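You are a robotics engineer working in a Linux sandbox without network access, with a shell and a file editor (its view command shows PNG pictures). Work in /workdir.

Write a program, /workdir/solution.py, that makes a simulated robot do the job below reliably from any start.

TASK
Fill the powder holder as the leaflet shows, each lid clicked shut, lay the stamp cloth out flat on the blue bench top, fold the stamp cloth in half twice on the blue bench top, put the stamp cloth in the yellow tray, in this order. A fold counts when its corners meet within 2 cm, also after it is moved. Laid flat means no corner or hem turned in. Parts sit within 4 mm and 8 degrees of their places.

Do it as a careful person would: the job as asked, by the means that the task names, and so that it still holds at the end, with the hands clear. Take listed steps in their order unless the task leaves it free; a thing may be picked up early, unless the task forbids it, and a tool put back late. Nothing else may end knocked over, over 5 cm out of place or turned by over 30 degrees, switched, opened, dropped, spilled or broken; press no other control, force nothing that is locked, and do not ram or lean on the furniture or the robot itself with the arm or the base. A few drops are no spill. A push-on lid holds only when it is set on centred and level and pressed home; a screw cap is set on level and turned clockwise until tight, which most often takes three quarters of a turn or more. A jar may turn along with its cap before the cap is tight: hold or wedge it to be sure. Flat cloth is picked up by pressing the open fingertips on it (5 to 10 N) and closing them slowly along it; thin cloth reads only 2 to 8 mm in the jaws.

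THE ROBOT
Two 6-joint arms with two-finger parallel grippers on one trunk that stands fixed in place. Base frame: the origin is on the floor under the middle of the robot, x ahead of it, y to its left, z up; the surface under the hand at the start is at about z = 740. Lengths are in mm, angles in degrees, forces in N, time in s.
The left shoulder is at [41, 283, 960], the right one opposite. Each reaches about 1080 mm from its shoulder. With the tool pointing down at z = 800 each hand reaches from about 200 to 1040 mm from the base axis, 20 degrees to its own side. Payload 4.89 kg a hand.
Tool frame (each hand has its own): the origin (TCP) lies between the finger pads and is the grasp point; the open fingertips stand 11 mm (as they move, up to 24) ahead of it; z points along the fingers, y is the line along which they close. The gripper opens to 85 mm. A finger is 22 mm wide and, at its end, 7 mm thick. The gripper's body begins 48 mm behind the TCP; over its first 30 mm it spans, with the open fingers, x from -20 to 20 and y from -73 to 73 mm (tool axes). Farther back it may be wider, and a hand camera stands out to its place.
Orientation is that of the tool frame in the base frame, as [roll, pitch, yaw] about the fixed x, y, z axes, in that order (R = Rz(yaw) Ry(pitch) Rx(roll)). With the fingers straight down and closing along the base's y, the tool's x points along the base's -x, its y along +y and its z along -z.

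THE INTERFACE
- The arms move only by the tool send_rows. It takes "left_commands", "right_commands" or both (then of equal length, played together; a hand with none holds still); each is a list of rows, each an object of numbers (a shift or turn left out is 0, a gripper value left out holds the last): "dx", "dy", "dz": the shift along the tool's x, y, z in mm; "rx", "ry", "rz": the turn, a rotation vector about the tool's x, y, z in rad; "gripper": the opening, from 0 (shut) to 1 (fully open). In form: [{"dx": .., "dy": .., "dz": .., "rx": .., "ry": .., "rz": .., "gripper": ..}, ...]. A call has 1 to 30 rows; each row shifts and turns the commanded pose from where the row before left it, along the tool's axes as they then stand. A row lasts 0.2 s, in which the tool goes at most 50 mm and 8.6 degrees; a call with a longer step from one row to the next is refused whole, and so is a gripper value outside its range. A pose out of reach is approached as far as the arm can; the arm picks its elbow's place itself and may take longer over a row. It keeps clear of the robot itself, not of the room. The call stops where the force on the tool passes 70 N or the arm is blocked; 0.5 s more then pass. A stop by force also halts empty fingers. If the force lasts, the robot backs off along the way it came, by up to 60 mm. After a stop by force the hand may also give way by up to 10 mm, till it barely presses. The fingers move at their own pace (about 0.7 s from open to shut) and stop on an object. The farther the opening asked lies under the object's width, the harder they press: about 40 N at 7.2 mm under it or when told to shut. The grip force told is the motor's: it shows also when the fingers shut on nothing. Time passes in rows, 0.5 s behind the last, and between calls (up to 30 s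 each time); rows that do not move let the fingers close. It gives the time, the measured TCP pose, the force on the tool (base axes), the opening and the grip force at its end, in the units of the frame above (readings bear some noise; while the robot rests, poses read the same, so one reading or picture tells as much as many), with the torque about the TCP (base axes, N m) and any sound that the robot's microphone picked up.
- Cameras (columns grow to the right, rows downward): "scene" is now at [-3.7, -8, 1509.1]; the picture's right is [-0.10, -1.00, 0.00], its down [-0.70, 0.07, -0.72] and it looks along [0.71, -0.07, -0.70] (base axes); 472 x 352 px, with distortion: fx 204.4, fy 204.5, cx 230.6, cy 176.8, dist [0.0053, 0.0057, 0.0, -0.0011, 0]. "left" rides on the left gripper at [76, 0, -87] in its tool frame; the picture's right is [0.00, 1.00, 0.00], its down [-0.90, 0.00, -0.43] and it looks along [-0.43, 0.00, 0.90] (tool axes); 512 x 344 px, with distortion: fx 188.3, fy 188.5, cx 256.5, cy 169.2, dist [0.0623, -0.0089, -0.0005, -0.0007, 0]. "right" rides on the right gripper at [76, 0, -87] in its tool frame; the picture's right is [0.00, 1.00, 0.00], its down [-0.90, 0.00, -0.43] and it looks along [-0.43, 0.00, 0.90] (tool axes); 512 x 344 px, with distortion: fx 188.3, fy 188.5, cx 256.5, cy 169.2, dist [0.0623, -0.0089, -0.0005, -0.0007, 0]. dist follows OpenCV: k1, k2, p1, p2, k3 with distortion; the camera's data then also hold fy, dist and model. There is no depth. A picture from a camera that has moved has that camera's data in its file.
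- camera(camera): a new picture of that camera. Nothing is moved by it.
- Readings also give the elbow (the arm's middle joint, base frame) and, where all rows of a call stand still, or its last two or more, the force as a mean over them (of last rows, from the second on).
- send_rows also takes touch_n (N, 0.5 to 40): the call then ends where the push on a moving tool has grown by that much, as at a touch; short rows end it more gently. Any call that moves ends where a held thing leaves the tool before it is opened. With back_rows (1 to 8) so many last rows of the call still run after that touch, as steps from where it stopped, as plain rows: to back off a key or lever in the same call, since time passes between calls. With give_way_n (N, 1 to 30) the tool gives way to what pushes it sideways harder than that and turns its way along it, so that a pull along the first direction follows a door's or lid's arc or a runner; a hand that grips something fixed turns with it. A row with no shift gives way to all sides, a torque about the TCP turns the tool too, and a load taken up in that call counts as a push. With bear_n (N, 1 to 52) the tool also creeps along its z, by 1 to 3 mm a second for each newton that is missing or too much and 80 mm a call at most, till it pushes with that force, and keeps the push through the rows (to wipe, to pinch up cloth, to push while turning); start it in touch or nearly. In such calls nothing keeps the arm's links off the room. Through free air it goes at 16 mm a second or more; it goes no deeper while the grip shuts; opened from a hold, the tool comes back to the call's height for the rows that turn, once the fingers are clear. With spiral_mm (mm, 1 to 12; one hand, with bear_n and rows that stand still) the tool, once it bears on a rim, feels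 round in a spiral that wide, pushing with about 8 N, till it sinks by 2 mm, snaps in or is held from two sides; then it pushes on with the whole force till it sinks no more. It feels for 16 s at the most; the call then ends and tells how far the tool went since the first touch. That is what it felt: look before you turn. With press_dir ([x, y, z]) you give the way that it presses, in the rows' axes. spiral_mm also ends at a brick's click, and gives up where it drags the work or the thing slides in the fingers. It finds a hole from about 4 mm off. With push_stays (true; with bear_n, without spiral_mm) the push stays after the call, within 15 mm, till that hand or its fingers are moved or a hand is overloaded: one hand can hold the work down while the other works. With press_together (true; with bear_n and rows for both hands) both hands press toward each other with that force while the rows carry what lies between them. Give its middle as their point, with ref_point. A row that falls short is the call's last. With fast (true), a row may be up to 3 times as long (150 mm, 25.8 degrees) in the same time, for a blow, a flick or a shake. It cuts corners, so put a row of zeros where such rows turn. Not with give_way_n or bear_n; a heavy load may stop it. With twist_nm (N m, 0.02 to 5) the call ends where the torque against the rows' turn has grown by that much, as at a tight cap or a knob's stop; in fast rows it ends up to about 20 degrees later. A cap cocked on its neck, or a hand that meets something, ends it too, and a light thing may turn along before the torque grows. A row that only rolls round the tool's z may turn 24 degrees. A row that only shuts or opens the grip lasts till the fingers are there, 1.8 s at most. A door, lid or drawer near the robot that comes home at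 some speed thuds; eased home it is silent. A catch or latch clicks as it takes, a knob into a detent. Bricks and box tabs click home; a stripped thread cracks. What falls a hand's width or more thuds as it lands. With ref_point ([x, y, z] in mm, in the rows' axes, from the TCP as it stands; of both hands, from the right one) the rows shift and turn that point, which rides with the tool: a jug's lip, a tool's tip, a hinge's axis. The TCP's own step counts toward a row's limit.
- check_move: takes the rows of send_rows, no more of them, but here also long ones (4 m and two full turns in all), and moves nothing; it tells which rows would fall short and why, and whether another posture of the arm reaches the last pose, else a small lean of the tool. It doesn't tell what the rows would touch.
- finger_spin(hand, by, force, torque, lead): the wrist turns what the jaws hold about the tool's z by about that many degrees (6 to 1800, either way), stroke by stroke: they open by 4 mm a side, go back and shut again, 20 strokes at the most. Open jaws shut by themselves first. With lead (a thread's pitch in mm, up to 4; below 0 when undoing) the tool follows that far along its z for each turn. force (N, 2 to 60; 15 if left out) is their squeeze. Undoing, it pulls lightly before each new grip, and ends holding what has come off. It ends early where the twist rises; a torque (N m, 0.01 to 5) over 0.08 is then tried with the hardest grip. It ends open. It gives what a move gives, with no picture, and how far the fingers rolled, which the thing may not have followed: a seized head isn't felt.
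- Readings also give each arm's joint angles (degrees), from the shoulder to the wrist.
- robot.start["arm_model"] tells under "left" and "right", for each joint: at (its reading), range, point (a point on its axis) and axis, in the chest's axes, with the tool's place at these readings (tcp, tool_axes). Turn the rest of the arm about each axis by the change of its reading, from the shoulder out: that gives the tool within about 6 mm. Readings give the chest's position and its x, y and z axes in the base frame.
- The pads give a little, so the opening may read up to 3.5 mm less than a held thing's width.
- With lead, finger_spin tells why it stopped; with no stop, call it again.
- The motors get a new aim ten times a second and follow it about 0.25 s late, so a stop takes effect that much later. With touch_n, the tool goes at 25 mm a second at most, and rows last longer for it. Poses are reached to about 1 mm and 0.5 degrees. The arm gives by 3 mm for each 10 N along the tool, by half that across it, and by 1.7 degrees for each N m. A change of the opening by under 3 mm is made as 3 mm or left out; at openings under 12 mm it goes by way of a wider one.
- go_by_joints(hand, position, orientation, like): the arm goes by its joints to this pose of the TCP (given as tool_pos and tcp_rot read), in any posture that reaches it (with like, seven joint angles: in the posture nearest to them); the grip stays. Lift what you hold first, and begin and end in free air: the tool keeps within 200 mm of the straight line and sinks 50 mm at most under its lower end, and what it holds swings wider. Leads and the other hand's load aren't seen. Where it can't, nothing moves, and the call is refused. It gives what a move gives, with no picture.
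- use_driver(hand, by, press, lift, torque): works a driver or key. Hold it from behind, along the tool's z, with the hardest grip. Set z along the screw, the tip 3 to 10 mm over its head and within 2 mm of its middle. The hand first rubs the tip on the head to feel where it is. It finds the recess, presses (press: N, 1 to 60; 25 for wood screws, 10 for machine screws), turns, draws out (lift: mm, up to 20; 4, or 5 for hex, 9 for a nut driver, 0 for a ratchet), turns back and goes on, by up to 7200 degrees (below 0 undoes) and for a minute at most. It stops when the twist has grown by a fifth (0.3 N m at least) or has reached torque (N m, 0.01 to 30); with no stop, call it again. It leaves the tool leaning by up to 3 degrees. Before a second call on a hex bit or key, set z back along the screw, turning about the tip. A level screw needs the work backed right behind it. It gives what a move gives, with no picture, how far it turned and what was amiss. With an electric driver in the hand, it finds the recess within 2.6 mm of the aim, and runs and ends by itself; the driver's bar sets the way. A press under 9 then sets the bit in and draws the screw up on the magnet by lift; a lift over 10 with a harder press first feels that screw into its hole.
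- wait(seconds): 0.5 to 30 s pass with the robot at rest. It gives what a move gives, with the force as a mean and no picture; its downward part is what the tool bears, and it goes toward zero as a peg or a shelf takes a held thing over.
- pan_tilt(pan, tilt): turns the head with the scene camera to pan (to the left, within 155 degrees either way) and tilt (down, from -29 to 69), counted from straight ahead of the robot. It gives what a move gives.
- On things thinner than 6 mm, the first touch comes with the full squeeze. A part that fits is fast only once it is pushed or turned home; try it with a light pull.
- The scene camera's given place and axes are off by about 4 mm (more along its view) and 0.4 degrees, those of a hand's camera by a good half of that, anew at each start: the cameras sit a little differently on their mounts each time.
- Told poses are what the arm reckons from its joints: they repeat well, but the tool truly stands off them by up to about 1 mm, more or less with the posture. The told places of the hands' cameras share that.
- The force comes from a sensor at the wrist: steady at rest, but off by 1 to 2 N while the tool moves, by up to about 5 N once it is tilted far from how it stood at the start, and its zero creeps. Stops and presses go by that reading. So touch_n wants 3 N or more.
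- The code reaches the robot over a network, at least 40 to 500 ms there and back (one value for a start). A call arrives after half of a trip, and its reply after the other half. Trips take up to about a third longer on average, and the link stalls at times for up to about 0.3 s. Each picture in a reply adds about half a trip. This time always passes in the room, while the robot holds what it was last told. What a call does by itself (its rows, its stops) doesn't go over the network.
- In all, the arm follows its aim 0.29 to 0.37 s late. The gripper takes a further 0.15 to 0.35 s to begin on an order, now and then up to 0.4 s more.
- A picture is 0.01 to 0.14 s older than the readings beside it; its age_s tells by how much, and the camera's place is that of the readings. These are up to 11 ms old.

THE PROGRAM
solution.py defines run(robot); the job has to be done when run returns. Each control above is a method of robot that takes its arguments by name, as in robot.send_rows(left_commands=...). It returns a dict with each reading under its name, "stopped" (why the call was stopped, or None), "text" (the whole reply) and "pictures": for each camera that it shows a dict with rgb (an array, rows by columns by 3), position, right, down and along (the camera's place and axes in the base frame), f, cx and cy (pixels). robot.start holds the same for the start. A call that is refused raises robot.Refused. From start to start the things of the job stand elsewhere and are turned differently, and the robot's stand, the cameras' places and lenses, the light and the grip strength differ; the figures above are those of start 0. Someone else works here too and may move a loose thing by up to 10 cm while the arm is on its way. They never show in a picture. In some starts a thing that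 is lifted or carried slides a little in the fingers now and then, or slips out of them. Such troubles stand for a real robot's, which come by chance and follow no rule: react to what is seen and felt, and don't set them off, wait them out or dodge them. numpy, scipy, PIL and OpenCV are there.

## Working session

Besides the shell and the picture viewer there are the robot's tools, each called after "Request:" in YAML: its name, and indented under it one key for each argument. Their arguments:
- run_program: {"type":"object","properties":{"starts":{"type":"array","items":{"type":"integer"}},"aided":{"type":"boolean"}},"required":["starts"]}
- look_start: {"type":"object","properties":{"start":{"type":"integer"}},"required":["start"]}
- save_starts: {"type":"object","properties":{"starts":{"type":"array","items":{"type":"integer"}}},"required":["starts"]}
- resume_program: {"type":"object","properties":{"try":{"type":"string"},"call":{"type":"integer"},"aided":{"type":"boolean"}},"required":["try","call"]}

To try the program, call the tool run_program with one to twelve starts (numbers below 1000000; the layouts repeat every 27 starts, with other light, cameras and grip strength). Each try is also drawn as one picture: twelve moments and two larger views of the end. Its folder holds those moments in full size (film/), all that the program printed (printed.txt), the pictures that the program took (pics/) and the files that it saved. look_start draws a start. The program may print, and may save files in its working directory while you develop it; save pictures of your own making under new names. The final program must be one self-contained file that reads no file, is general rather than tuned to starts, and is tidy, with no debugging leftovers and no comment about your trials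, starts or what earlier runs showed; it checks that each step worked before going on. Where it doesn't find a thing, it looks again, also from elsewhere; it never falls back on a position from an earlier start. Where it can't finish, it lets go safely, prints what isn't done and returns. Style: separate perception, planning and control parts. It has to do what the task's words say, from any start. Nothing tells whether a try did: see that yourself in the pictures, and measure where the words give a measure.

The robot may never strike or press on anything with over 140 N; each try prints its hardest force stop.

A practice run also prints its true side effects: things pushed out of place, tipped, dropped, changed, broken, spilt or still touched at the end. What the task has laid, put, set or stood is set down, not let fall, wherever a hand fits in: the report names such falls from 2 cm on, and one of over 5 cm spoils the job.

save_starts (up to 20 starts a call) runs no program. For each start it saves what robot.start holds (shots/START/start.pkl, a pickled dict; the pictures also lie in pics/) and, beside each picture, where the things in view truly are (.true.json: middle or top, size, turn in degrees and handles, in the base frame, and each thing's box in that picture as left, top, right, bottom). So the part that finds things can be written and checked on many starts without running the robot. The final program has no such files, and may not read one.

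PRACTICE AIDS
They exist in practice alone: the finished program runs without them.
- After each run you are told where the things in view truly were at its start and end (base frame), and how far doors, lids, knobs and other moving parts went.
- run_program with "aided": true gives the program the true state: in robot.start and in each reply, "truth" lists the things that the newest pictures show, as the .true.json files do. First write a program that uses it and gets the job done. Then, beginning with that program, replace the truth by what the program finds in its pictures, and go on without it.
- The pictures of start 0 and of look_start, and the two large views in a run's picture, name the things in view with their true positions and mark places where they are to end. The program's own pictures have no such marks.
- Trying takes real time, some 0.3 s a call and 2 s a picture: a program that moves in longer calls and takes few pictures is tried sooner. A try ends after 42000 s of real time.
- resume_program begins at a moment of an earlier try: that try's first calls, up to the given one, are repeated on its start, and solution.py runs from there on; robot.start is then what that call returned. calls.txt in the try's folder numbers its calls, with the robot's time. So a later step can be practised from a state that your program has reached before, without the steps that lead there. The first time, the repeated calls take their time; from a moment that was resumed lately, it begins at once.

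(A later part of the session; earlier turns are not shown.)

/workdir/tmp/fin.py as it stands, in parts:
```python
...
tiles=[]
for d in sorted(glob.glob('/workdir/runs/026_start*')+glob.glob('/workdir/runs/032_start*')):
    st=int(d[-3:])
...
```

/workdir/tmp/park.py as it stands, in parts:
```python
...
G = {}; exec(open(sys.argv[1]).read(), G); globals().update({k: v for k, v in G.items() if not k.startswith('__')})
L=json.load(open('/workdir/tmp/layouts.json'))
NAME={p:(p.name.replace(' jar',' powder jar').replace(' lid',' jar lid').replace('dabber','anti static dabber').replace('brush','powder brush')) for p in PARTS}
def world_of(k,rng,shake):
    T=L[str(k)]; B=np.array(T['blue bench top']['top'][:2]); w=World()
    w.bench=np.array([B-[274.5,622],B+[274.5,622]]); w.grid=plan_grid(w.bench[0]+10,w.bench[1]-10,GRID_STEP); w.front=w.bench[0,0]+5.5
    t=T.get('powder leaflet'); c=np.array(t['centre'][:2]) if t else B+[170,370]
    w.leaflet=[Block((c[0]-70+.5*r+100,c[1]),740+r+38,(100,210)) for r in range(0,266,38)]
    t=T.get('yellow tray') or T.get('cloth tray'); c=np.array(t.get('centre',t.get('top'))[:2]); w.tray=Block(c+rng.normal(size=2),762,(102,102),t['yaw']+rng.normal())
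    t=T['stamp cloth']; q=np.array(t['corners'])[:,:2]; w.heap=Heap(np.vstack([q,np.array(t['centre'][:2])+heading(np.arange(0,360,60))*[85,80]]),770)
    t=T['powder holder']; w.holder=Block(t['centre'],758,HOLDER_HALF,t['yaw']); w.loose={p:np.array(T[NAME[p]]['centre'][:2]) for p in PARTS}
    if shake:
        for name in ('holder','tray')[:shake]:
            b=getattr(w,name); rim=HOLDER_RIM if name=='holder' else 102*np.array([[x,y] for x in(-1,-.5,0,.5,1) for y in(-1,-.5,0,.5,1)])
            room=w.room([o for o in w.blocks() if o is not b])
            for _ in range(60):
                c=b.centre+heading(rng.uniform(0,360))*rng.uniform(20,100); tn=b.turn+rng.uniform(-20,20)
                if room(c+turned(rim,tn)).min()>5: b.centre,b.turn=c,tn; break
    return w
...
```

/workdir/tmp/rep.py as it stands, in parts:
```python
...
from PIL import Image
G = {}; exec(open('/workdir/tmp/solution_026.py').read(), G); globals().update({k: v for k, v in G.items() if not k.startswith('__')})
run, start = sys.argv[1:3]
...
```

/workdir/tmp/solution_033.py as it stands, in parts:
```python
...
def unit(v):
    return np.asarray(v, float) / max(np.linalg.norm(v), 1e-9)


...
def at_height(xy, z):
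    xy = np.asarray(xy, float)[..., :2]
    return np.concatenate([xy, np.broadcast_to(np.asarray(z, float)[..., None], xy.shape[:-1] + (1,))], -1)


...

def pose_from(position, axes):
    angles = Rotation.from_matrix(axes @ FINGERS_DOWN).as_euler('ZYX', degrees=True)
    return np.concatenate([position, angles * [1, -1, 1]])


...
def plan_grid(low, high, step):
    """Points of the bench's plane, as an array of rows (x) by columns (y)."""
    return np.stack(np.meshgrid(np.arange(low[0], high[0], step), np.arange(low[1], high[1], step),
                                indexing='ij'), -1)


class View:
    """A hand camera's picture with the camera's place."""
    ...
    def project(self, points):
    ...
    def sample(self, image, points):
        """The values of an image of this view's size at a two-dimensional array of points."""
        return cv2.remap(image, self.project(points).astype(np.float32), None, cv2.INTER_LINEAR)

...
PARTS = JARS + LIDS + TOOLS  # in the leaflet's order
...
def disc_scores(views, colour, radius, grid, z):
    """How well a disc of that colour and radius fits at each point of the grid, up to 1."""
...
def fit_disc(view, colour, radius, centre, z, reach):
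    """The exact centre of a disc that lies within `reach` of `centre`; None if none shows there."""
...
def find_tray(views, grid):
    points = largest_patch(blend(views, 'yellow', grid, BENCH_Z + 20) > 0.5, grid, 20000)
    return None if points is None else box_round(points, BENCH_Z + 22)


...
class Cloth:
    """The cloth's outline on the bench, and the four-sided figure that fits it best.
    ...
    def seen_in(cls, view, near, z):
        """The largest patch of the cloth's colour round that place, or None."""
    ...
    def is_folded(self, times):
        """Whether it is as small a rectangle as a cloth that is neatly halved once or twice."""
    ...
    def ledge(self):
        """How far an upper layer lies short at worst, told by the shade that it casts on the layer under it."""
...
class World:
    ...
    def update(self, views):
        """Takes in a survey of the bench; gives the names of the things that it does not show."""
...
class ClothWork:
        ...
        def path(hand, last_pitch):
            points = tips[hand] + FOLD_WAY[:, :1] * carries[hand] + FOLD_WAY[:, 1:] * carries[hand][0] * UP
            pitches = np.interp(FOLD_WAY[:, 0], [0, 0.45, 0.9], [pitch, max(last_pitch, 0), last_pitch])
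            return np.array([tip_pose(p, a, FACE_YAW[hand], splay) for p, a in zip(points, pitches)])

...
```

```bash
cd /workdir && cat > tmp/dab.py <<'E'
import sys, glob, json, os
import numpy as np, cv2
from PIL import Image
G = {}; exec(open(sys.argv[1] if len(sys.argv)>1 else '/workdir/tmp/solution_033.py').read(), G); globals().update({k: v for k, v in G.items() if not k.startswith('__')})
def load(f):
    j = json.load(open(f[:-4] + '.json')); j['rgb'] = np.array(Image.open(f).convert('RGB')); return j
tiles=[]
for d in ('033_start706','032_start679'):
    files = sorted(glob.glob(f'/workdir/runs/{d}/pics/*.png'), key=lambda f: int(os.path.basename(f).split('_')[0]))
    cast={}; cnt=0
    for f in files[:200]:
        n=int(os.path.basename(f).split('_')[0]); hand=os.path.basename(f).split('_')[1][:-4]
        if hand=='scene' or n==0 or n>450: continue
        j=json.load(open(f[:-4]+'.json'))
        if hand not in cast: cast[hand]=View(load(f)).cast
        p=np.array(j['position']); c=np.array([714.,22])
        if p[2]>1000 or np.linalg.norm(p[:2]-c)>70 or n<150: continue
        v=View(load(f),cast[hand]); z=811; radius=8.5
        grid = plan_grid(c - 34, c + 35, 1.0)
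        sc = disc_scores([v], 'white', radius, grid, z) * (np.linalg.norm(grid - c, axis=-1) < 16)
        top=at_height(c+plan_grid((-3,-3),(4,4),1.),z)
        print(d,n,hand,p.round(),'score %.2f'%sc.max(),grid[sc==sc.max()][0],fit_disc(v,'white',radius,c,z,16),v.sample(v.colour,top).mean((0,1)).round(2))
        if cnt<4:
            u=v.project(at_height(c,z)).astype(int); im=v.rgb.astype(np.uint8); im=cv2.copyMakeBorder(im,60,60,60,60,0)[u[1]:u[1]+120,u[0]:u[0]+120]
            im=cv2.resize(im,(300,300),interpolation=cv2.INTER_CUBIC); cv2.putText(im,f'{d[-3:]} {n}',(4,18),0,.6,(255,255,0),2); tiles.append(im)
        cnt+=1
    while len(tiles)%4: tiles.append(tiles[0]*0)
Image.fromarray(np.vstack([np.hstack(tiles[k:k+4]) for k in range(0,len(tiles),4)])).save('/workdir/tmp/dab.png')
E
python3 tmp/dab.py
```

```text
033_start706 269 right [715.  20. 960.] score 0.10 [717.  24.] None [ 0.17 -0.18 -0.13]
033_start706 281 right [714.  21. 975.] score 0.16 [716.  23.] None [ 0.17 -0.18 -0.09]
033_start706 293 right [714.  20. 991.] score 0.34 [715.  23.] None [ 0.16 -0.18 -0.02]
033_start706 305 right [714.  20. 958.] score 0.10 [716.  23.] None [ 0.17 -0.18 -0.14]
033_start706 316 right [713.  19. 974.] score 0.16 [717.  23.] None [ 0.17 -0.18 -0.08]
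033_start706 328 right [714.  20. 990.] score 0.32 [715.  23.] None [ 0.17 -0.18 -0.03]
033_start706 339 right [714.  20. 959.] score 0.09 [717.  23.] None [ 0.17 -0.18 -0.15]
033_start706 379 right [714.  21. 974.] score 0.16 [717.  22.] None [ 0.17 -0.18 -0.1 ]
033_start706 390 right [714.  21. 990.] score 0.30 [715.  23.] None [ 0.17 -0.18 -0.03]
033_start706 402 right [715.  20. 959.] score 0.10 [717.  23.] None [ 0.17 -0.18 -0.14]
033_start706 413 right [713.  20. 975.] score 0.16 [717.  23.] None [ 0.17 -0.18 -0.1 ]
033_start706 424 right [713.  20. 990.] score 0.28 [715.  23.] None [ 0.17 -0.18 -0.03]
033_start706 436 right [713.  20. 959.] score 0.09 [717.  24.] None [ 0.17 -0.18 -0.14]
033_start706 447 right [713.  20. 974.] score 0.15 [716.  23.] None [ 0.17 -0.18 -0.1 ]
032_start679 239 right [714.  26. 960.] score 0.23 [716.  20.] None [ 0.16 -0.18 -0.07]
032_start679 250 right [712.  26. 973.] score 0.28 [714.  20.] None [ 0.16 -0.18 -0.06]
032_start679 262 right [711.  26. 990.] score 0.49 [714.  20.] [715.11143125  20.48408085] [ 0.16 -0.18 -0.01]
```

View /workdir/tmp/dab.png

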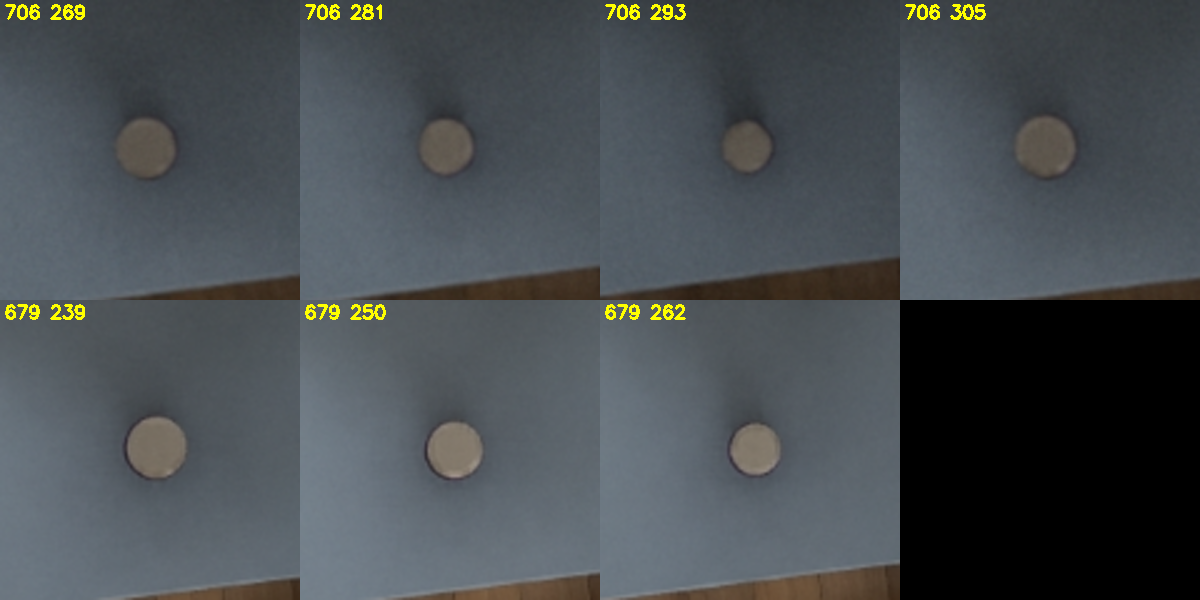

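```bash
cd /workdir && cat > tmp/marg.py <<'E'
import sys, glob, json, os, collections, pickle
import numpy as np, cv2
from PIL import Image
G = {}; exec(open('/workdir/tmp/solution_033.py').read(), G); globals().update({k: v for k, v in G.items() if not k.startswith('__')})
L=json.load(open('/workdir/tmp/layouts.json'))
NAME={p:(p.name.replace(' jar',' powder jar').replace(' lid',' jar lid').replace('dabber','anti static dabber').replace('brush','powder brush')) for p in PARTS}
def load(f):
    j = json.load(open(f[:-4] + '.json')); j['rgb'] = np.array(Image.open(f).convert('RGB')); return j
rows=[]
ds=sorted(glob.glob('/workdir/runs/026_start*')+glob.glob('/workdir/runs/03[23]_start*'))[int(sys.argv[1])::2]
for d in ds:
    st=int(d[-3:]); T=L[str(st%27)]
    files = sorted(glob.glob(d+'/pics/*.png'), key=lambda f: int(os.path.basename(f).split('_')[0]))
    cast={}; done=set()
    for f in files[:130]:
        n=int(os.path.basename(f).split('_')[0]); hand=os.path.basename(f).split('_')[1][:-4]
        if hand=='scene' or n==0: continue
        j=json.load(open(f[:-4]+'.json')); p=np.array(j['position'])
        if hand not in cast: cast[hand]=View(load(f)).cast
        if p[2]>1010: continue
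        for part in PARTS:
            c=np.array(T[NAME[part]]['centre'][:2],float); z=740+part.height
            ray=unit(at_height(c,z)-p); right=np.array(j['right']); 
            if part in done or abs((at_height(c,z)-p)@right)>5 or np.linalg.norm(p[:2]-c)>25: continue
            v=View(load(f),cast[hand]); r=part.disc
            grid = plan_grid(c - r-25, c + r+26, 1.0); near=np.linalg.norm(grid - c, axis=-1) < 16
            out=[]
            base=v.colour.copy()
            for lift in (0,.15,.3,.45):
                v.colour=base+np.float32([0,0,lift]); v.likenesses={}
                out.append(float((disc_scores([v], part.colour, r, grid, z)*near).max()))
            top=v.sample(base,at_height(c+plan_grid((-3,-3),(4,4),1.),z)).mean((0,1))
            if max(out)>.3: done.add(part); rows.append((part.name,st,n,out,top))
pickle.dump(rows,open(f'/tmp/marg{sys.argv[1]}.pkl','wb'))
E
(OMP_NUM_THREADS=1 timeout 550 python3 tmp/marg.py 0 & OMP_NUM_THREADS=1 timeout 550 python3 tmp/marg.py 1; wait); python3 - <<'E'
import pickle,collections,numpy as np
rows=pickle.load(open('/tmp/marg0.pkl','rb'))+pickle.load(open('/tmp/marg1.pkl','rb'))
by=collections.defaultdict(list)
for r in rows: by[r[0]].append(r)
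for k,v in by.items():
    v.sort(key=lambda r:r[3][0]); tops=np.array([r[4] for r in v])
    print(k,len(v),'level',tops[:,2].min().round(2),tops[:,2].max().round(2),' worst:',' | '.join(f'{r[1]} '+','.join('%.2f'%x for x in r[3]) for r in v[:3]))
E
```

```text
champagne jar 31 level -0.3 0.03  worst: 666 0.89,0.99,0.99,0.99 | 694 0.99,0.99,0.99,0.99 | 673 0.99,0.99,0.99,0.99
white jar 30 level 0.17 0.44  worst: 683 0.95,0.90,0.85,0.82 | 689 0.96,0.90,0.83,0.79 | 679 0.96,0.92,0.88,0.85
ruby jar 25 level -0.73 -0.36  worst: 680 0.99,0.99,0.99,0.99 | 687 0.99,0.99,0.99,0.99 | 667 0.99,0.99,0.99,0.99
gold lid 35 level -0.17 0.02  worst: 702 0.99,0.99,0.99,0.99 | 671 0.99,0.99,0.99,0.99 | 667 0.99,0.99,0.99,0.99
white lid 36 level 0.23 0.45  worst: 677 0.95,0.91,0.88,0.87 | 687 0.96,0.92,0.90,0.89 | 667 0.96,0.92,0.89,0.88
red lid 32 level -0.66 -0.46  worst: 706 0.90,0.90,0.90,0.90 | 669 0.94,0.94,0.94,0.94 | 675 0.94,0.94,0.94,0.94
brush 29 level -0.78 -0.46  worst: 668 0.66,0.93,0.94,0.94 | 666 0.80,0.97,0.97,0.97 | 710 0.82,0.97,0.97,0.97
teal lid 31 level -0.57 -0.32  worst: 668 0.79,0.79,0.79,0.79 | 669 0.93,0.93,0.93,0.93 | 698 0.93,0.93,0.93,0.93
dabber 33 level -0.13 0.42  worst: 706 0.10,0.55,0.85,0.80 | 679 0.23,0.82,0.87,0.81 | 674 0.49,0.81,0.80,0.78
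teal jar 27 level -0.61 -0.25  worst: 669 0.97,0.97,0.97,0.97 | 678 0.98,0.98,0.98,0.98 | 681 0.98,0.98,0.98,0.98
```

```bash
cd /workdir && sed -i 's#solution_026#solution_033#' tmp/rep.py && timeout 550 python3 tmp/rep.py 033 701 | cut -c1-110 | sed 's/, /,/g'
```

```text
280 +280 t542 0.315 [214,141,65,202] g [13,46,7,3] c [737,-27] x0 632  
296 +16 t578 0.604 [235,132,253,241] g [15,24,22,23] c [736,29] x0 615  
304 +8 t596 0.747 [251,193,256,240] g [6,6,1,2] c [681,58] x0 569  
319 +15 t627 0.964 [286,241,292,242] g [4,1,5,2] c [774,13] x0 645  
335 +16 t662 0.955 [288,244,283,242] g [4,7,4,4] c [755,-9] x0 608  
342 +7 t680 0.960 [293,244,281,242] g [4,8,5,4] c [756,-9] x0 608  
349 +7 t696 0.966 [285,243,294,242] g [3,5,5,7] c [720,-15] x0 574  
364 +15 t732 0.983 [294,243,290,245] g [6,5,2,1] c [750,4] x0 596  FLAT
370 +6 t746 0.983 [293,243,290,245] g [5,5,2,2] c [750,3] x0 597  FLAT
378 +8 t768 0.971 [288,246,287,242] g [2,3,6,4] c [726,-6] x0 580  
386 +8 t793 0.493 [243,146,247,145] g [3,2,2,4] c [803,-7] x0 728 l0 F1
394 +8 t812 0.475 [236,146,241,142] g [2,3,6,4] c [691,8] x0 568 l11 F1
402 +8 t828 0.251 [147,123,151,123] g [5,3,4,3] c [760,5] x0 697 l8 F2
404 +2 t833 0.094 [119,56,123,59] g [6,4,2,1] c [766,-45] x0 705 l9 
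412 +8 t862 0.251 [147,122,151,123] g [5,4,3,3] c [631,10] x0 570 l11 F2
424 +12 t894 0.243 [144,123,148,120] g [3,3,6,7] c [741,-360] x0 663 l19 
437 +13 t920 0.389 [170,188,234,125] g [24,35,5,13] c [791,-105] x0 640  
453 +16 t956 0.342 [172,179,252,78] g [12,10,35,58] c [798,74] x0 676  
469 +16 t992 0.350 [355,162,317,0] g [13,8,136,24] c [814,8] x0 715  
478 +9 t1010 0.363 [346,110,293,110] g [3,16,84,79] c [653,24] x0 566  
492 +14 t1046 0.928 [274,246,298,224] g [8,3,6,4] c [760,11] x0 611  
503 +11 t1072 0.930 [276,243,296,228] g [7,3,6,2] c [769,18] x0 620  
518 +15 t1103 0.952 [295,234,285,243] g [7,6,5,4] c [727,-9] x0 605  
529 +11 t1126 0.957 [294,236,285,243] g [5,6,5,4] c [727,-8] x0 605  
544 +15 t1161 0.929 [282,237,277,245] g [6,11,4,5] c [745,-13] x0 601  
559 +15 t1194 0.929 [283,236,277,245] g [5,10,4,6] c [746,-14] x0 601  
566 +7 t1209 0.944 [287,238,285,241] g [9,7,1,3] c [719,-19] x0 575  
581 +15 t1249 0.972 [294,241,290,241] g [2,5,2,3] c [746,10] x0 599  FLAT
588 +7 t1265 0.969 [293,241,288,241] g [2,5,3,2] c [725,9] x0 578  
596 +8 t1287 0.495 [243,147,246,146] g [3,3,3,2] c [802,7] x0 728 l0 F1
604 +8 t1304 0.485 [239,148,242,144] g [3,6,6,4] c [691,11] x0 568 l8 F1
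612 +8 t1324 0.250 [147,122,150,122] g [4,3,4,4] c [760,10] x0 697 l8 F2
614 +2 t1328 0.079 [117,52,122,45] g [6,4,2,1] c [764,-45] x0 702 l14 
621 +7 t1344 0.249 [148,121,151,123] g [5,3,4,3] c [632,10] x0 571 l9 F2
633 +12 t1373 0.240 [140,120,146,124] g [7,2,4,4] c [738,-363] x0 660 l17 
646 +13 t1406 0.382 [224,121,122,221] g [12,14,3,23] c [771,-106] x0 668  
662 +16 t1449 0.473 [269,262,368,14] g [15,13,70,44] c [763,27] x0 637  
677 +15 t1483 0.462 [230,224,317,47] g [19,7,40,34] c [770,43] x0 645  
684 +7 t1498 0.470 [226,232,316,48] g [24,6,45,42] c [644,10] x0 555  
699 +15 t1533 0.521 [352,267,284,6] g [19,22,20,3] c [774,11] x0 649  
714 +15 t1568 0.700 [267,179,297,198] g [9,5,47,11] c [777,-3] x0 678  
730 +16 t1612 0.595 [249,194,205,190] g [2,29,12,2] c [773,57] x0 663  
737 +7 t1626 0.595 [246,192,207,193] g [2,27,9,2] c [673,63] x0 573  
751 +14 t1660 0.734 [235,219,249,220] g [6,6,5,2] c [778,6] x0 652  
767 +16 t1694 0.642 [247,197,237,191] g [9,3,10,3] c [796,20] x0 694  
780 +13 t1724 0.333 [258,44,357,163] g [35,7,10,65] c [756,69] x0 608  
796 +16 t1765 0.511 [344,236,143,134] g [15,9,3,59] c [760,9] x0 647  
811 +15 t1808 0.809 [240,235,248,245] g [8,6,5,4] c [750,-3] x0 619  
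818 +7 t1829 0.805 [249,243,238,236] g [4,4,9,8] c [699,-15] x0 574  
833 +15 t1867 0.980 [293,242,293,243] g [3,2,4,5] c [752,3] x0 600  FLAT
840 +7 t1881 0.975 [294,243,292,242] g [4,11,7,1] c [726,-6] x0 578  
848 +8 t1898 0.498 [245,148,248,146] g [1,2,4,3] c [804,-8] x0 729 l0 F1
855 +7 t1917 0.486 [244,147,243,142] g [2,5,6,3] c [690,9] x0 567 l10 F1
864 +9 t1935 0.253 [150,123,150,121] g [12,3,3,2] c [761,7] x0 698 l12 
877 +13 t1956 0.369 [251,172,268,57] g [8,10,29,7] c [789,-88] x0 670  
892 +15 t1995 0.392 [248,125,247,107] g [6,12,6,2] c [835,27] x0 775 l13 
900 +8 t2024 0.459 [243,135,249,139] g [6,10,5,5] c [637,22] x0 568 l21 
914 +14 t2051 0.480 [244,142,243,142] g [2,4,4,2] c [831,10] x0 758 l10 F1
921 +7 t2068 0.485 [247,144,244,143] g [2,4,4,4] c [646,9] x0 573 l0 F1
944 +23 t2124 0.488 [243,146,246,143] g [4,4,5,8] c [831,13] x0 757 l0 F1
960 +16 t2163 0.497 [106,223,266,211] g [26,3,6,52] c [762,1] x0 634  
975 +15 t2202 0.832 [277,201,260,254] g [9,12,24,31] c [710,-6] x0 578  
982 +7 t2224 0.854 [274,215,263,249] g [8,15,17,29] c [752,-2] x0 617  
998 +16 t2265 0.836 [296,189,291,231] g [8,7,2,26] c [728,-6] x0 619  
1011 +13 t2291 0.277 [166,157,210,69] g [7,26,18,15] c [818,-74] x0 731  
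1026 +15 t2331 0.275 [241,144,201,57] g [11,25,9,18] c [812,-11] x0 725  
1042 +16 t2375 0.288 [166,156,238,114] g [22,22,39,20] c [831,4] x0 747  
1057 +15 t2414 0.449 [240,162,241,147] g [19,6,42,16] c [820,70] x0 733  
1059 +2 t2418 0.456 [248,158,235,149] g [17,10,38,13] c [821,71] x0 732  
1074 +15 t2450 0.477 [90,260,250,230] g [25,39,27,9] c [807,-31] x0 692  
1076 +2 t2455 0.469 [89,257,245,230] g [25,35,27,7] c [806,-32] x0 690  
1092 +16 t2492 0.478 [309,261,185,70] g [4,18,16,19] c [779,-38] x0 663  
1107 +15 t2525 0.509 [220,206,171,175] g [3,10,3,4] c [780,-19] x0 671 l8 
1122 +15 t2557 0.502 [204,202,192,166] g [7,17,22,3] c [753,-13] x0 651  
1138 +16 t2598 0.542 [159,218,220,199] g [5,14,19,29] c [753,-10] x0 646  
1151 +13 t2632 0.284 [249,140,301,38] g [9,12,66,10] c [757,96] x0 634  
1166 +15 t2666 0.596 [178,206,248,211] g [6,26,17,13] c [758,17] x0 650  
1173 +7 t2681 0.576 [197,188,238,195] g [6,6,14,8] c [674,34] x0 572  
1187 +14 t2709 0.942 [286,239,286,240] g [7,11,7,5] c [755,11] x0 611  
1202 +15 t2742 0.965 [295,243,286,240] g [6,11,4,6] c [772,-2] x0 626  
1217 +15 t2770 0.856 [291,208,291,220] g [3,6,6,15] c [711,35] x0 598  
1232 +15 t2805 0.775 [290,197,290,193] g [10,6,2,5] c [766,-5] x0 656  
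1239 +7 t2818 0.777 [290,199,290,193] g [10,6,2,5] c [673,-16] x0 575  
1254 +15 t2857 0.973 [292,243,291,243] g [2,1,7,13] c [718,14] x0 595  
1264 +10 t2884 0.660 [294,118,306,208] g [3,2,3,11] c [664,-115] x0 576  
1271 +7 t2900 0.810 [299,151,293,261] g [8,1,8,20] c [685,-118] x0 575  
1278 +7 t2914 0.898 [303,224,263,246] g [10,2,20,4] c [713,-112] x0 579  
1285 +7 t2935 0.907 [302,238,254,238] g [7,1,5,7] c [751,-108] x0 594  
1298 +13 t2958 0.383 [218,190,92,250] g [36,14,17,22] c [776,-114] x0 652  
1300 +2 t2960 0.371 [211,183,95,237] g [29,12,14,15] c [778,-113] x0 655  
1315 +15 t2978 0.379 [226,187,287,70] g [12,22,35,11] c [802,65] x0 687  
1331 +16 t3026 0.352 [236,184,317,50] g [10,69,30,7] c [781,56] x0 677  
1338 +7 t3039 0.339 [232,173,303,48] g [10,55,12,6] c [619,36] x0 566  
1352 +14 t3069 0.543 [386,27,277,285] g [88,1,4,16] c [785,-20] x0 666  
1367 +15 t3100 0.489 [276,243,254,55] g [26,13,6,4] c [764,12] x0 607  
1378 +11 t3123 0.487 [275,243,254,55] g [25,13,7,4] c [764,12] x0 607  
1389 +11 t3150 0.488 [275,242,254,55] g [25,12,6,4] c [764,12] x0 607  
1405 +16 t3184 0.802 [242,236,238,248] g [10,6,3,4] c [775,28] x0 642  
1407 +2 t3188 0.803 [242,236,239,249] g [9,5,3,5] c [775,28] x0 642  
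1414 +7 t3204 0.807 [239,244,241,245] g [7,6,2,10] c [698,43] x0 574  
1428 +14 t3239 0.953 [288,237,290,242] g [6,6,3,11] c [755,6] x0 609  
1442 +14 t3273 0.964 [290,243,290,237] g [1,5,5,2] c [768,-2] x0 621  
1449 +7 t3282 0.962 [289,237,292,242] g [4,4,3,7] c [724,1] x0 577  
1457 +8 t3309 0.491 [242,144,245,148] g [2,3,2,7] c [800,2] x0 726 l0 F1
1464 +7 t3322 0.479 [238,142,245,146] g [3,5,3,8] c [690,9] x0 564 l9 F1
1472 +8 t3349 0.480 [238,142,243,146] g [4,5,3,6] c [691,10] x0 567 l8 F1
1480 +8 t3365 0.254 [152,125,148,121] g [3,6,5,4] c [758,9] x0 694 l8 F2
1482 +2 t3371 0.083 [122,50,122,49] g [4,4,2,1] c [760,-43] x0 699 l8 
1489 +7 t3387 0.253 [152,125,149,120] g [4,7,3,3] c [633,11] x0 571 l8 F2
1500 +11 t3413 0.241 [143,117,147,123] g [4,3,3,4] c [745,-362] x0 667 l16 
1523 +23 t3466 0.316 [228,144,212,89] g [24,17,42,12] c [791,-77] x0 689  
1538 +15 t3504 0.342 [187,91,263,156] g [33,24,10,39] c [816,-22] x0 689  
1554 +16 t3538 0.252 [330,56,340,83] g [14,24,9,52] c [833,3] x0 780  
1567 +13 t3567 0.401 [321,191,161,109] g [21,45,6,16] c [817,86] x0 696  
1581 +14 t3600 0.430 [205,186,110,220] g [17,9,6,7] c [775,-10] x0 651  
1596 +15 t3644 0.557 [222,143,221,234] g [20,8,15,21] c [752,13] x0 641  
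1611 +15 t3683 0.756 [237,231,256,214] g [10,5,3,11] c [730,9] x0 599  
1619 +8 t3700 0.775 [259,215,237,242] g [4,10,10,9] c [696,23] x0 573  
1633 +14 t3738 0.964 [290,240,291,242] g [6,1,4,3] c [752,8] x0 602  
1639 +6 t3752 0.964 [290,240,292,242] g [4,1,4,3] c [752,8] x0 602  
1646 +7 t3771 0.961 [292,241,290,241] g [8,2,4,1] c [726,2] x0 579  
1654 +8 t3788 0.494 [246,149,245,143] g [2,6,5,2] c [804,4] x0 730 l0 F1
1661 +7 t3806 0.479 [246,148,234,142] g [2,9,10,4] c [691,9] x0 568 l8 F1
1669 +8 t3823 0.297 [136,162,175,126] g [6,5,25,3] c [790,-15] x0 711  
1684 +15 t3857 0.462 [203,108,241,219] g [24,12,12,17] c [757,21] x0 620  
1700 +16 t3897 0.453 [237,232,156,125] g [5,23,30,19] c [751,28] x0 631  
1715 +15 t3932 0.420 [242,176,120,188] g [48,16,14,8] c [749,31] x0 634  
1730 +15 t0 0.518 [343,40,287,223] g [4,2,12,8] c [765,27] x0 649 l0 
1737 +7 t0 0.499 [351,23,282,228] g [10,6,16,7] c [652,22] x0 571  
1751 +14 t0 0.967 [291,240,288,244] g [4,4,3,5] c [730,12] x0 608  
1758 +7 t0 0.969 [290,242,289,243] g [2,3,3,3] c [701,12] x0 578  
1766 +8 t0 0.493 [293,122,298,120] g [2,2,9,3] c [765,14] x0 703 l0 F1
1774 +8 t0 0.489 [290,117,296,125] g [3,4,6,6] c [717,16] x0 565 l8 F1
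1782 +8 t0 0.256 [149,125,152,123] g [4,5,7,4] c [796,11] x0 719 l0 F2
1784 +2 t0 0.071 [141,36,152,37] g [5,3,5,1] c [800,-38] x0 727 l19 
1791 +7 t0 0.255 [149,125,152,123] g [3,4,7,3] c [646,11] x0 571 l8 F2
1802 +11 t0 0.247 [148,127,148,116] g [4,4,8,3] c [742,-366] x0 670 l0 F2
```

```bash
cd /workdir && python3 - <<'E'
import glob,json,os
import numpy as np, cv2
from PIL import Image
G = {}; exec(open('/workdir/tmp/solution_033.py').read(), G); globals().update({k: v for k, v in G.items() if not k.startswith('__')})
d='/workdir/runs/033_start701/pics/'
tiles=[]
for n,c,z,r in ((424,(741,-360),747,110),(633,(738,-363),747,110),(1500,(745,-362),747,110),(1802,(742,-366),747,110),(1254,(718,14),742,260),(1264,(690,-115),742,260),(1285,(751,-108),742,260),(1298,(776,-114),742,260)):
    f=glob.glob(d+f'{n}_*.png')[0]
    j=json.load(open(f[:-4]+'.json')); j['rgb']=np.array(Image.open(f).convert('RGB'))
    v=View(j); c=np.array(c,float)
    g=plan_grid(c-r,c+r,2*r/380)[:380,:380]
    img=v.sample(v.rgb,at_height(g,z))[::-1,::-1].astype(float)
    img=((img-20)*1.7).clip(0,255).astype(np.uint8).copy(); cv2.putText(img,str(n),(4,24),0,.8,(255,255,0),2); tiles.append(img)
Image.fromarray(np.vstack([np.hstack(tiles[:4]),np.hstack(tiles[4:])])).save('/workdir/tmp/v701.png')
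E
grep -v -E "^[0-9]+ [0-9.]+ s (send_rows|camera)$" runs/033_start701/calls.txt | head
```

```text
(no output)
```

View /workdir/tmp/v701.png

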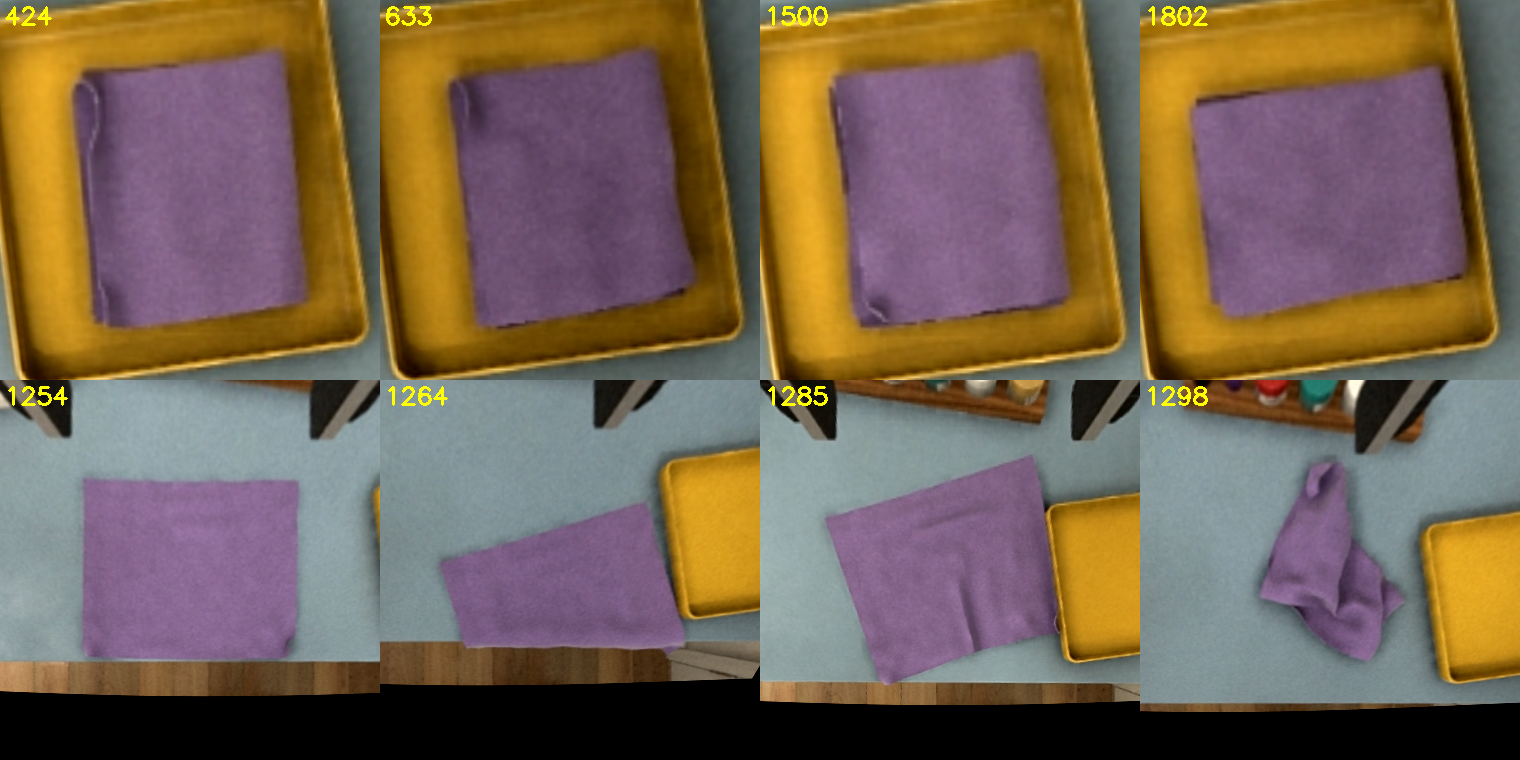

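```bash
cd /workdir && cat > tmp/trayest.py <<'E'
import sys, glob, json, os
import numpy as np, cv2
from PIL import Image
G = {}; exec(open('/workdir/tmp/solution_033.py').read(), G); globals().update({k: v for k, v in G.items() if not k.startswith('__')})
L=json.load(open('/workdir/tmp/layouts.json'))
def load(f):
    j = json.load(open(f[:-4] + '.json')); j['rgb'] = np.array(Image.open(f).convert('RGB')); return j
for d in sorted(glob.glob('/workdir/runs/026_start*')+glob.glob('/workdir/runs/03[23]_start*'))[int(sys.argv[1])::2]:
    st=int(d[-3:]); T=L[str(st%27)]; t=T.get('yellow tray') or T.get('cloth tray'); tc=np.array(t.get('centre',t.get('top'))[:2],float)
    if st==679: continue
    files = sorted(glob.glob(d+'/pics/*_right.png'), key=lambda f: int(os.path.basename(f).split('_')[0]))
    cast=View(load(files[1])).cast; out=[]; est=None
    for f in files[2:]:
        j=json.load(open(f[:-4]+'.json')); p=np.array(j['position'])
        if abs(p[2]-1127)>4 or abs(p[1]-tc[1])>45: continue
        v=View(load(f),cast); c=Cloth.seen_in(v,tc,747)
        if c is None or np.linalg.norm(c.centre-tc)>60:
            b=find_tray([v],plan_grid(tc-200,tc+200,2.5)); est=b; out.append(f'[{(b.centre-tc).round().astype(int).tolist()} h{b.half.round().astype(int).tolist()}')
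        elif est is not None:
            out.append(f'-> {(c.centre-tc).round().astype(int).tolist()} {"ok" if c.is_folded(2) else "BAD l%d g%d"%(c.ledge(),c.gaps.max())}]'); est=None
    print(st,st%27,tc.astype(int).tolist(),' '.join(out).replace(', ',','),flush=True)
E
(OMP_NUM_THREADS=1 timeout 550 python3 tmp/trayest.py 0 >/tmp/a.txt & OMP_NUM_THREADS=1 timeout 550 python3 tmp/trayest.py 1 > /tmp/b.txt; wait); sort /tmp/a.txt /tmp/b.txt | cut -c1-330
```

```text
666 18 [894, -432] [[-4,-1] h[103,98] -> [-7,-11] BAD l17 g6] [[-4,-2] h[102,97] -> [-7,-10] ok]
667 19 [905, -445] [[-1,2] h[102,97] -> [13,-2] ok]
668 20 [760, -362] [[-4,-3] h[102,94] -> [-3,-4] BAD l12 g12] [[-4,-3] h[103,94] -> [-7,-13] BAD l18 g4] [[-4,-2] h[103,96] [[-4,-2] h[102,95] -> [3,-1] BAD l20 g10] [[-5,-3] h[103,95] -> [-6,-8] ok]
669 21 [790, -438] [[1,-5] h[102,95] -> [-1,-13] ok]
670 22 [772, -431] [[0,-4] h[103,99] -> [9,-15] ok]
671 23 [908, -429] [[1,-4] h[103,97] -> [-7,-3] ok]
672 24 [861, -357] [[-5,3] h[102,95] -> [-11,-2] BAD l9 g10] [[-5,4] h[102,97] -> [-11,-5] ok]
673 25 [807, -367] [[-2,-2] h[102,97] -> [-2,-17] ok]
674 26 [744, -343] [[-1,-3] h[102,97] -> [-3,-10] BAD l19 g11] [[-1,-4] h[102,96] -> [2,-10] BAD l16 g14]
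675 0 [895, -431] [[-2,1] h[102,98] -> [-8,1] BAD l8 g6] [[-2,1] h[102,98] [[-2,1] h[103,98] -> [-8,-8] BAD l9 g12] [[-1,1] h[103,98] -> [-5,10] BAD l21 g31] [[-2,0] h[103,98] [[-1,1] h[102,98] -> [-4,-9] BAD l0 g8] [[-2,1] h[103,98] -> [-8,8] ok]
676 1 [787, -451] [[-1,-5] h[101,93] -> [-6,-3] BAD l20 g11] [[-1,-5] h[101,93] -> [-13,-6] ok]
677 2 [870, -459] [[-1,-4] h[103,98] -> [-3,-19] ok]
678 3 [786, -443] [[-3,-5] h[102,97] -> [-11,-4] ok]
680 5 [843, -450] [[3,-2] h[104,99] -> [6,-8] ok]
681 6 [891, -510] [[-2,0] h[102,97] -> [3,-8] ok]
682 7 [759, -415] [[-2,-1] h[102,95] -> [-4,-7] ok]
683 8 [891, -410] [[2,-3] h[103,99] -> [-3,-2] BAD l0 g8]
684 9 [833, -423] [[-2,0] h[103,98] -> [-8,4] ok]
685 10 [786, -449] [[3,-3] h[102,97] -> [-4,-6] ok]
686 11 [811, -435] [[-1,-1] h[103,96] -> [-12,-5] ok]
687 12 [779, -365] [[5,-1] h[102,97] -> [4,-10] ok]
688 13 [869, -434] [[3,-1] h[102,97] [[3,-1] h[102,97] -> [15,-2] ok]
689 14 [724, -377] [[1,0] h[102,96] -> [3,-7] ok]
690 15 [751, -545] [[2,-2] h[103,97] -> [-4,-7] ok]
691 16 [773, -371] [[0,-2] h[103,99] -> [-1,-14] ok]
692 17 [781, -378] [[-3,-2] h[103,95] -> [4,-5] ok]
693 18 [894, -432] [[-1,-4] h[103,98] -> [-4,-10] ok]
694 19 [905, -445] [[0,2] h[102,92] -> [-6,-9] ok]
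695 20 [760, -362] [[-1,-2] h[102,97] -> [4,-9] ok]
696 21 [790, -438] [[-3,-1] h[103,98] -> [-5,-9] ok]
698 23 [908, -429] [[0,0] h[102,98] -> [-9,-6] ok]
701 26 [744, -343] [[-1,-8] h[101,95] -> [-4,-17] BAD l18 g6] [[-1,-10] h[101,93] -> [-7,-20] BAD l16 g6] [[-2,-8] h[101,96] -> [-1,-19] BAD l15 g4] [[-1,-9] h[101,94] -> [-3,-22] ok]
702 0 [895, -431] [[-3,0] h[101,96] -> [-2,-6] ok]
706 4 [900, -529] 
710 8 [891, -410] [[2,1] h[103,99] [[3,0] h[103,99] [[2,1] h[103,99] -> [-5,2] ok]
```

```bash
cd /workdir && python3 - <<'E'
import glob,json,os,numpy as np
out=[]
for d in sorted(glob.glob('/workdir/runs/03[23]_start*')):
    fs=sorted(glob.glob(d+'/pics/*.json'),key=lambda f:int(os.path.basename(f).split('_')[0]))[:170]
    seq=[]
    for f in fs:
        if 'scene' in f or 'true' in f: continue
        j=json.load(open(f)); n=int(os.path.basename(f).split('_')[0])
        seq.append((n,'right' in os.path.basename(f),j['position'][2],np.degrees(np.arctan2(j['right'][1],j['right'][0]))))
    cal=set()
    for k in range(len(seq)-3):
        w=seq[k:k+4]
        if len({x[1] for x in w})==1 and w[3][0]-w[0][0]<=12 and max(x[2] for x in w)<1040:
            a=np.degrees(np.unwrap(np.radians([x[3] for x in w]))); 
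            if abs(a[3]-a[0])>130 and min(w[1][2],w[2][2])>max(w[0][2],w[3][2])+30: cal.add('R' if w[0][1] else 'L')
    out.append(d[-3:]+':'+''.join(sorted(cal)))
print(' '.join(out))
E
```

```text
678:L 679: 680: 681: 682: 683: 684: 685:R 686: 687: 688: 689: 690: 691:L 692: 693:L 694:R 695: 696:L 698: 701: 702:L 706: 710:
```

```bash
cd /workdir && python3 - <<'E'
import glob,json,os,numpy as np
for d in ['/workdir/runs/033_start690','/workdir/runs/033_start701']:
    fs=sorted(glob.glob(d+'/pics/*.json'),key=lambda f:int(os.path.basename(f).split('_')[0]))[:70]
    seq=[]
    for f in fs:
        if 'scene' in f or 'true' in f: continue
        j=json.load(open(f)); n=int(os.path.basename(f).split('_')[0])
        seq.append(f"{n}{'R' if 'right' in os.path.basename(f) else 'L'}z{j['position'][2]:.0f}a{np.degrees(np.arctan2(j['right'][1],j['right'][0])):.0f}")
    print(' '.join(seq[8:]))
E
```

```text
13Rz965a-30 15Rz1041a-30 18Rz1040a-135 20Rz962a-105 23Rz985a-30 35Rz980a-135 38Rz958a-53 47Rz933a-67 56Rz987a-67 59Rz959a-75 68Rz932a-112 75Rz988a-112 78Rz957a-68 86Rz936a-97 93Rz987a-98 96Lz964a-53 98Lz1039a-53 100Lz1039a180 103Lz936a-128 105Lz963a-98 113Lz938a-127 120Lz991a-127 123Lz937a97 135Rz974a-75 144Rz951a-105 150Rz992a-105 157Rz958a-98 165Rz935a-113 172Rz992a-113 179Rz950a-82 186Rz926a-105 193Rz983a-105 200Lz961a-120 207Lz938a-135 214Lz995a-135 220Rz949a8 228Rz949a15 235Rz1015a15 237Lz948a-172 244Lz924a-172 251Lz1016a-172 253Rz980a-135 263Rz980a-150 265Rz1127a90 282Lz1126a90 289Lz1127a90 305Lz1126a90 311Lz1126a90 319Lz1126a90 327Lz1126a90 335Lz1125a90 344Lz1127a90 346Rz1128a90 353Lz1126a90 365Rz1128a90
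13Rz966a-0 15Rz1041a-0 18Rz1041a-120 20Rz951a-83 22Rz985a-112 34Rz957a7 37Lz965a-45 39Lz1039a-45 42Lz1039a180 44Lz936a-120 46Lz961a-113 55Lz938a-135 65Lz991a-135 68Rz938a75 76Rz914a45 86Rz966a45 89Lz956a-120 97Lz931a-150 107Lz986a-150 109Lz957a-150 118Lz933a-165 126Lz986a-165 128Lz962a-113 136Lz1116a90 137Rz1117a90 139Lz1116a90 140Rz1118a90 142Lz1093a90 143Rz1095a90 146Lz978a-143 154Lz954a-150 163Lz996a-150 170Rz938a172 177Rz913a150 185Rz972a150 192Lz956a-128 200Lz931a-158 207Lz991a-157 214Lz958a-135 222Lz932a-165 228Lz991a-165 235Lz958a-105 242Lz934a-172 250Lz1022a-173 252Lz949a-135 259Lz926a-165 266Lz1015a-165 268Rz958a-8 278Rz986a-23 280Lz1128a90 296Lz1126a90 304Lz1126a90 319Lz1127a90 335Lz1126a90 342Lz1126a90 349Lz1126a90 364Lz1126a90 370Lz1126a90 378Lz1125a90 386Lz1125a90 394Lz1127a90
```

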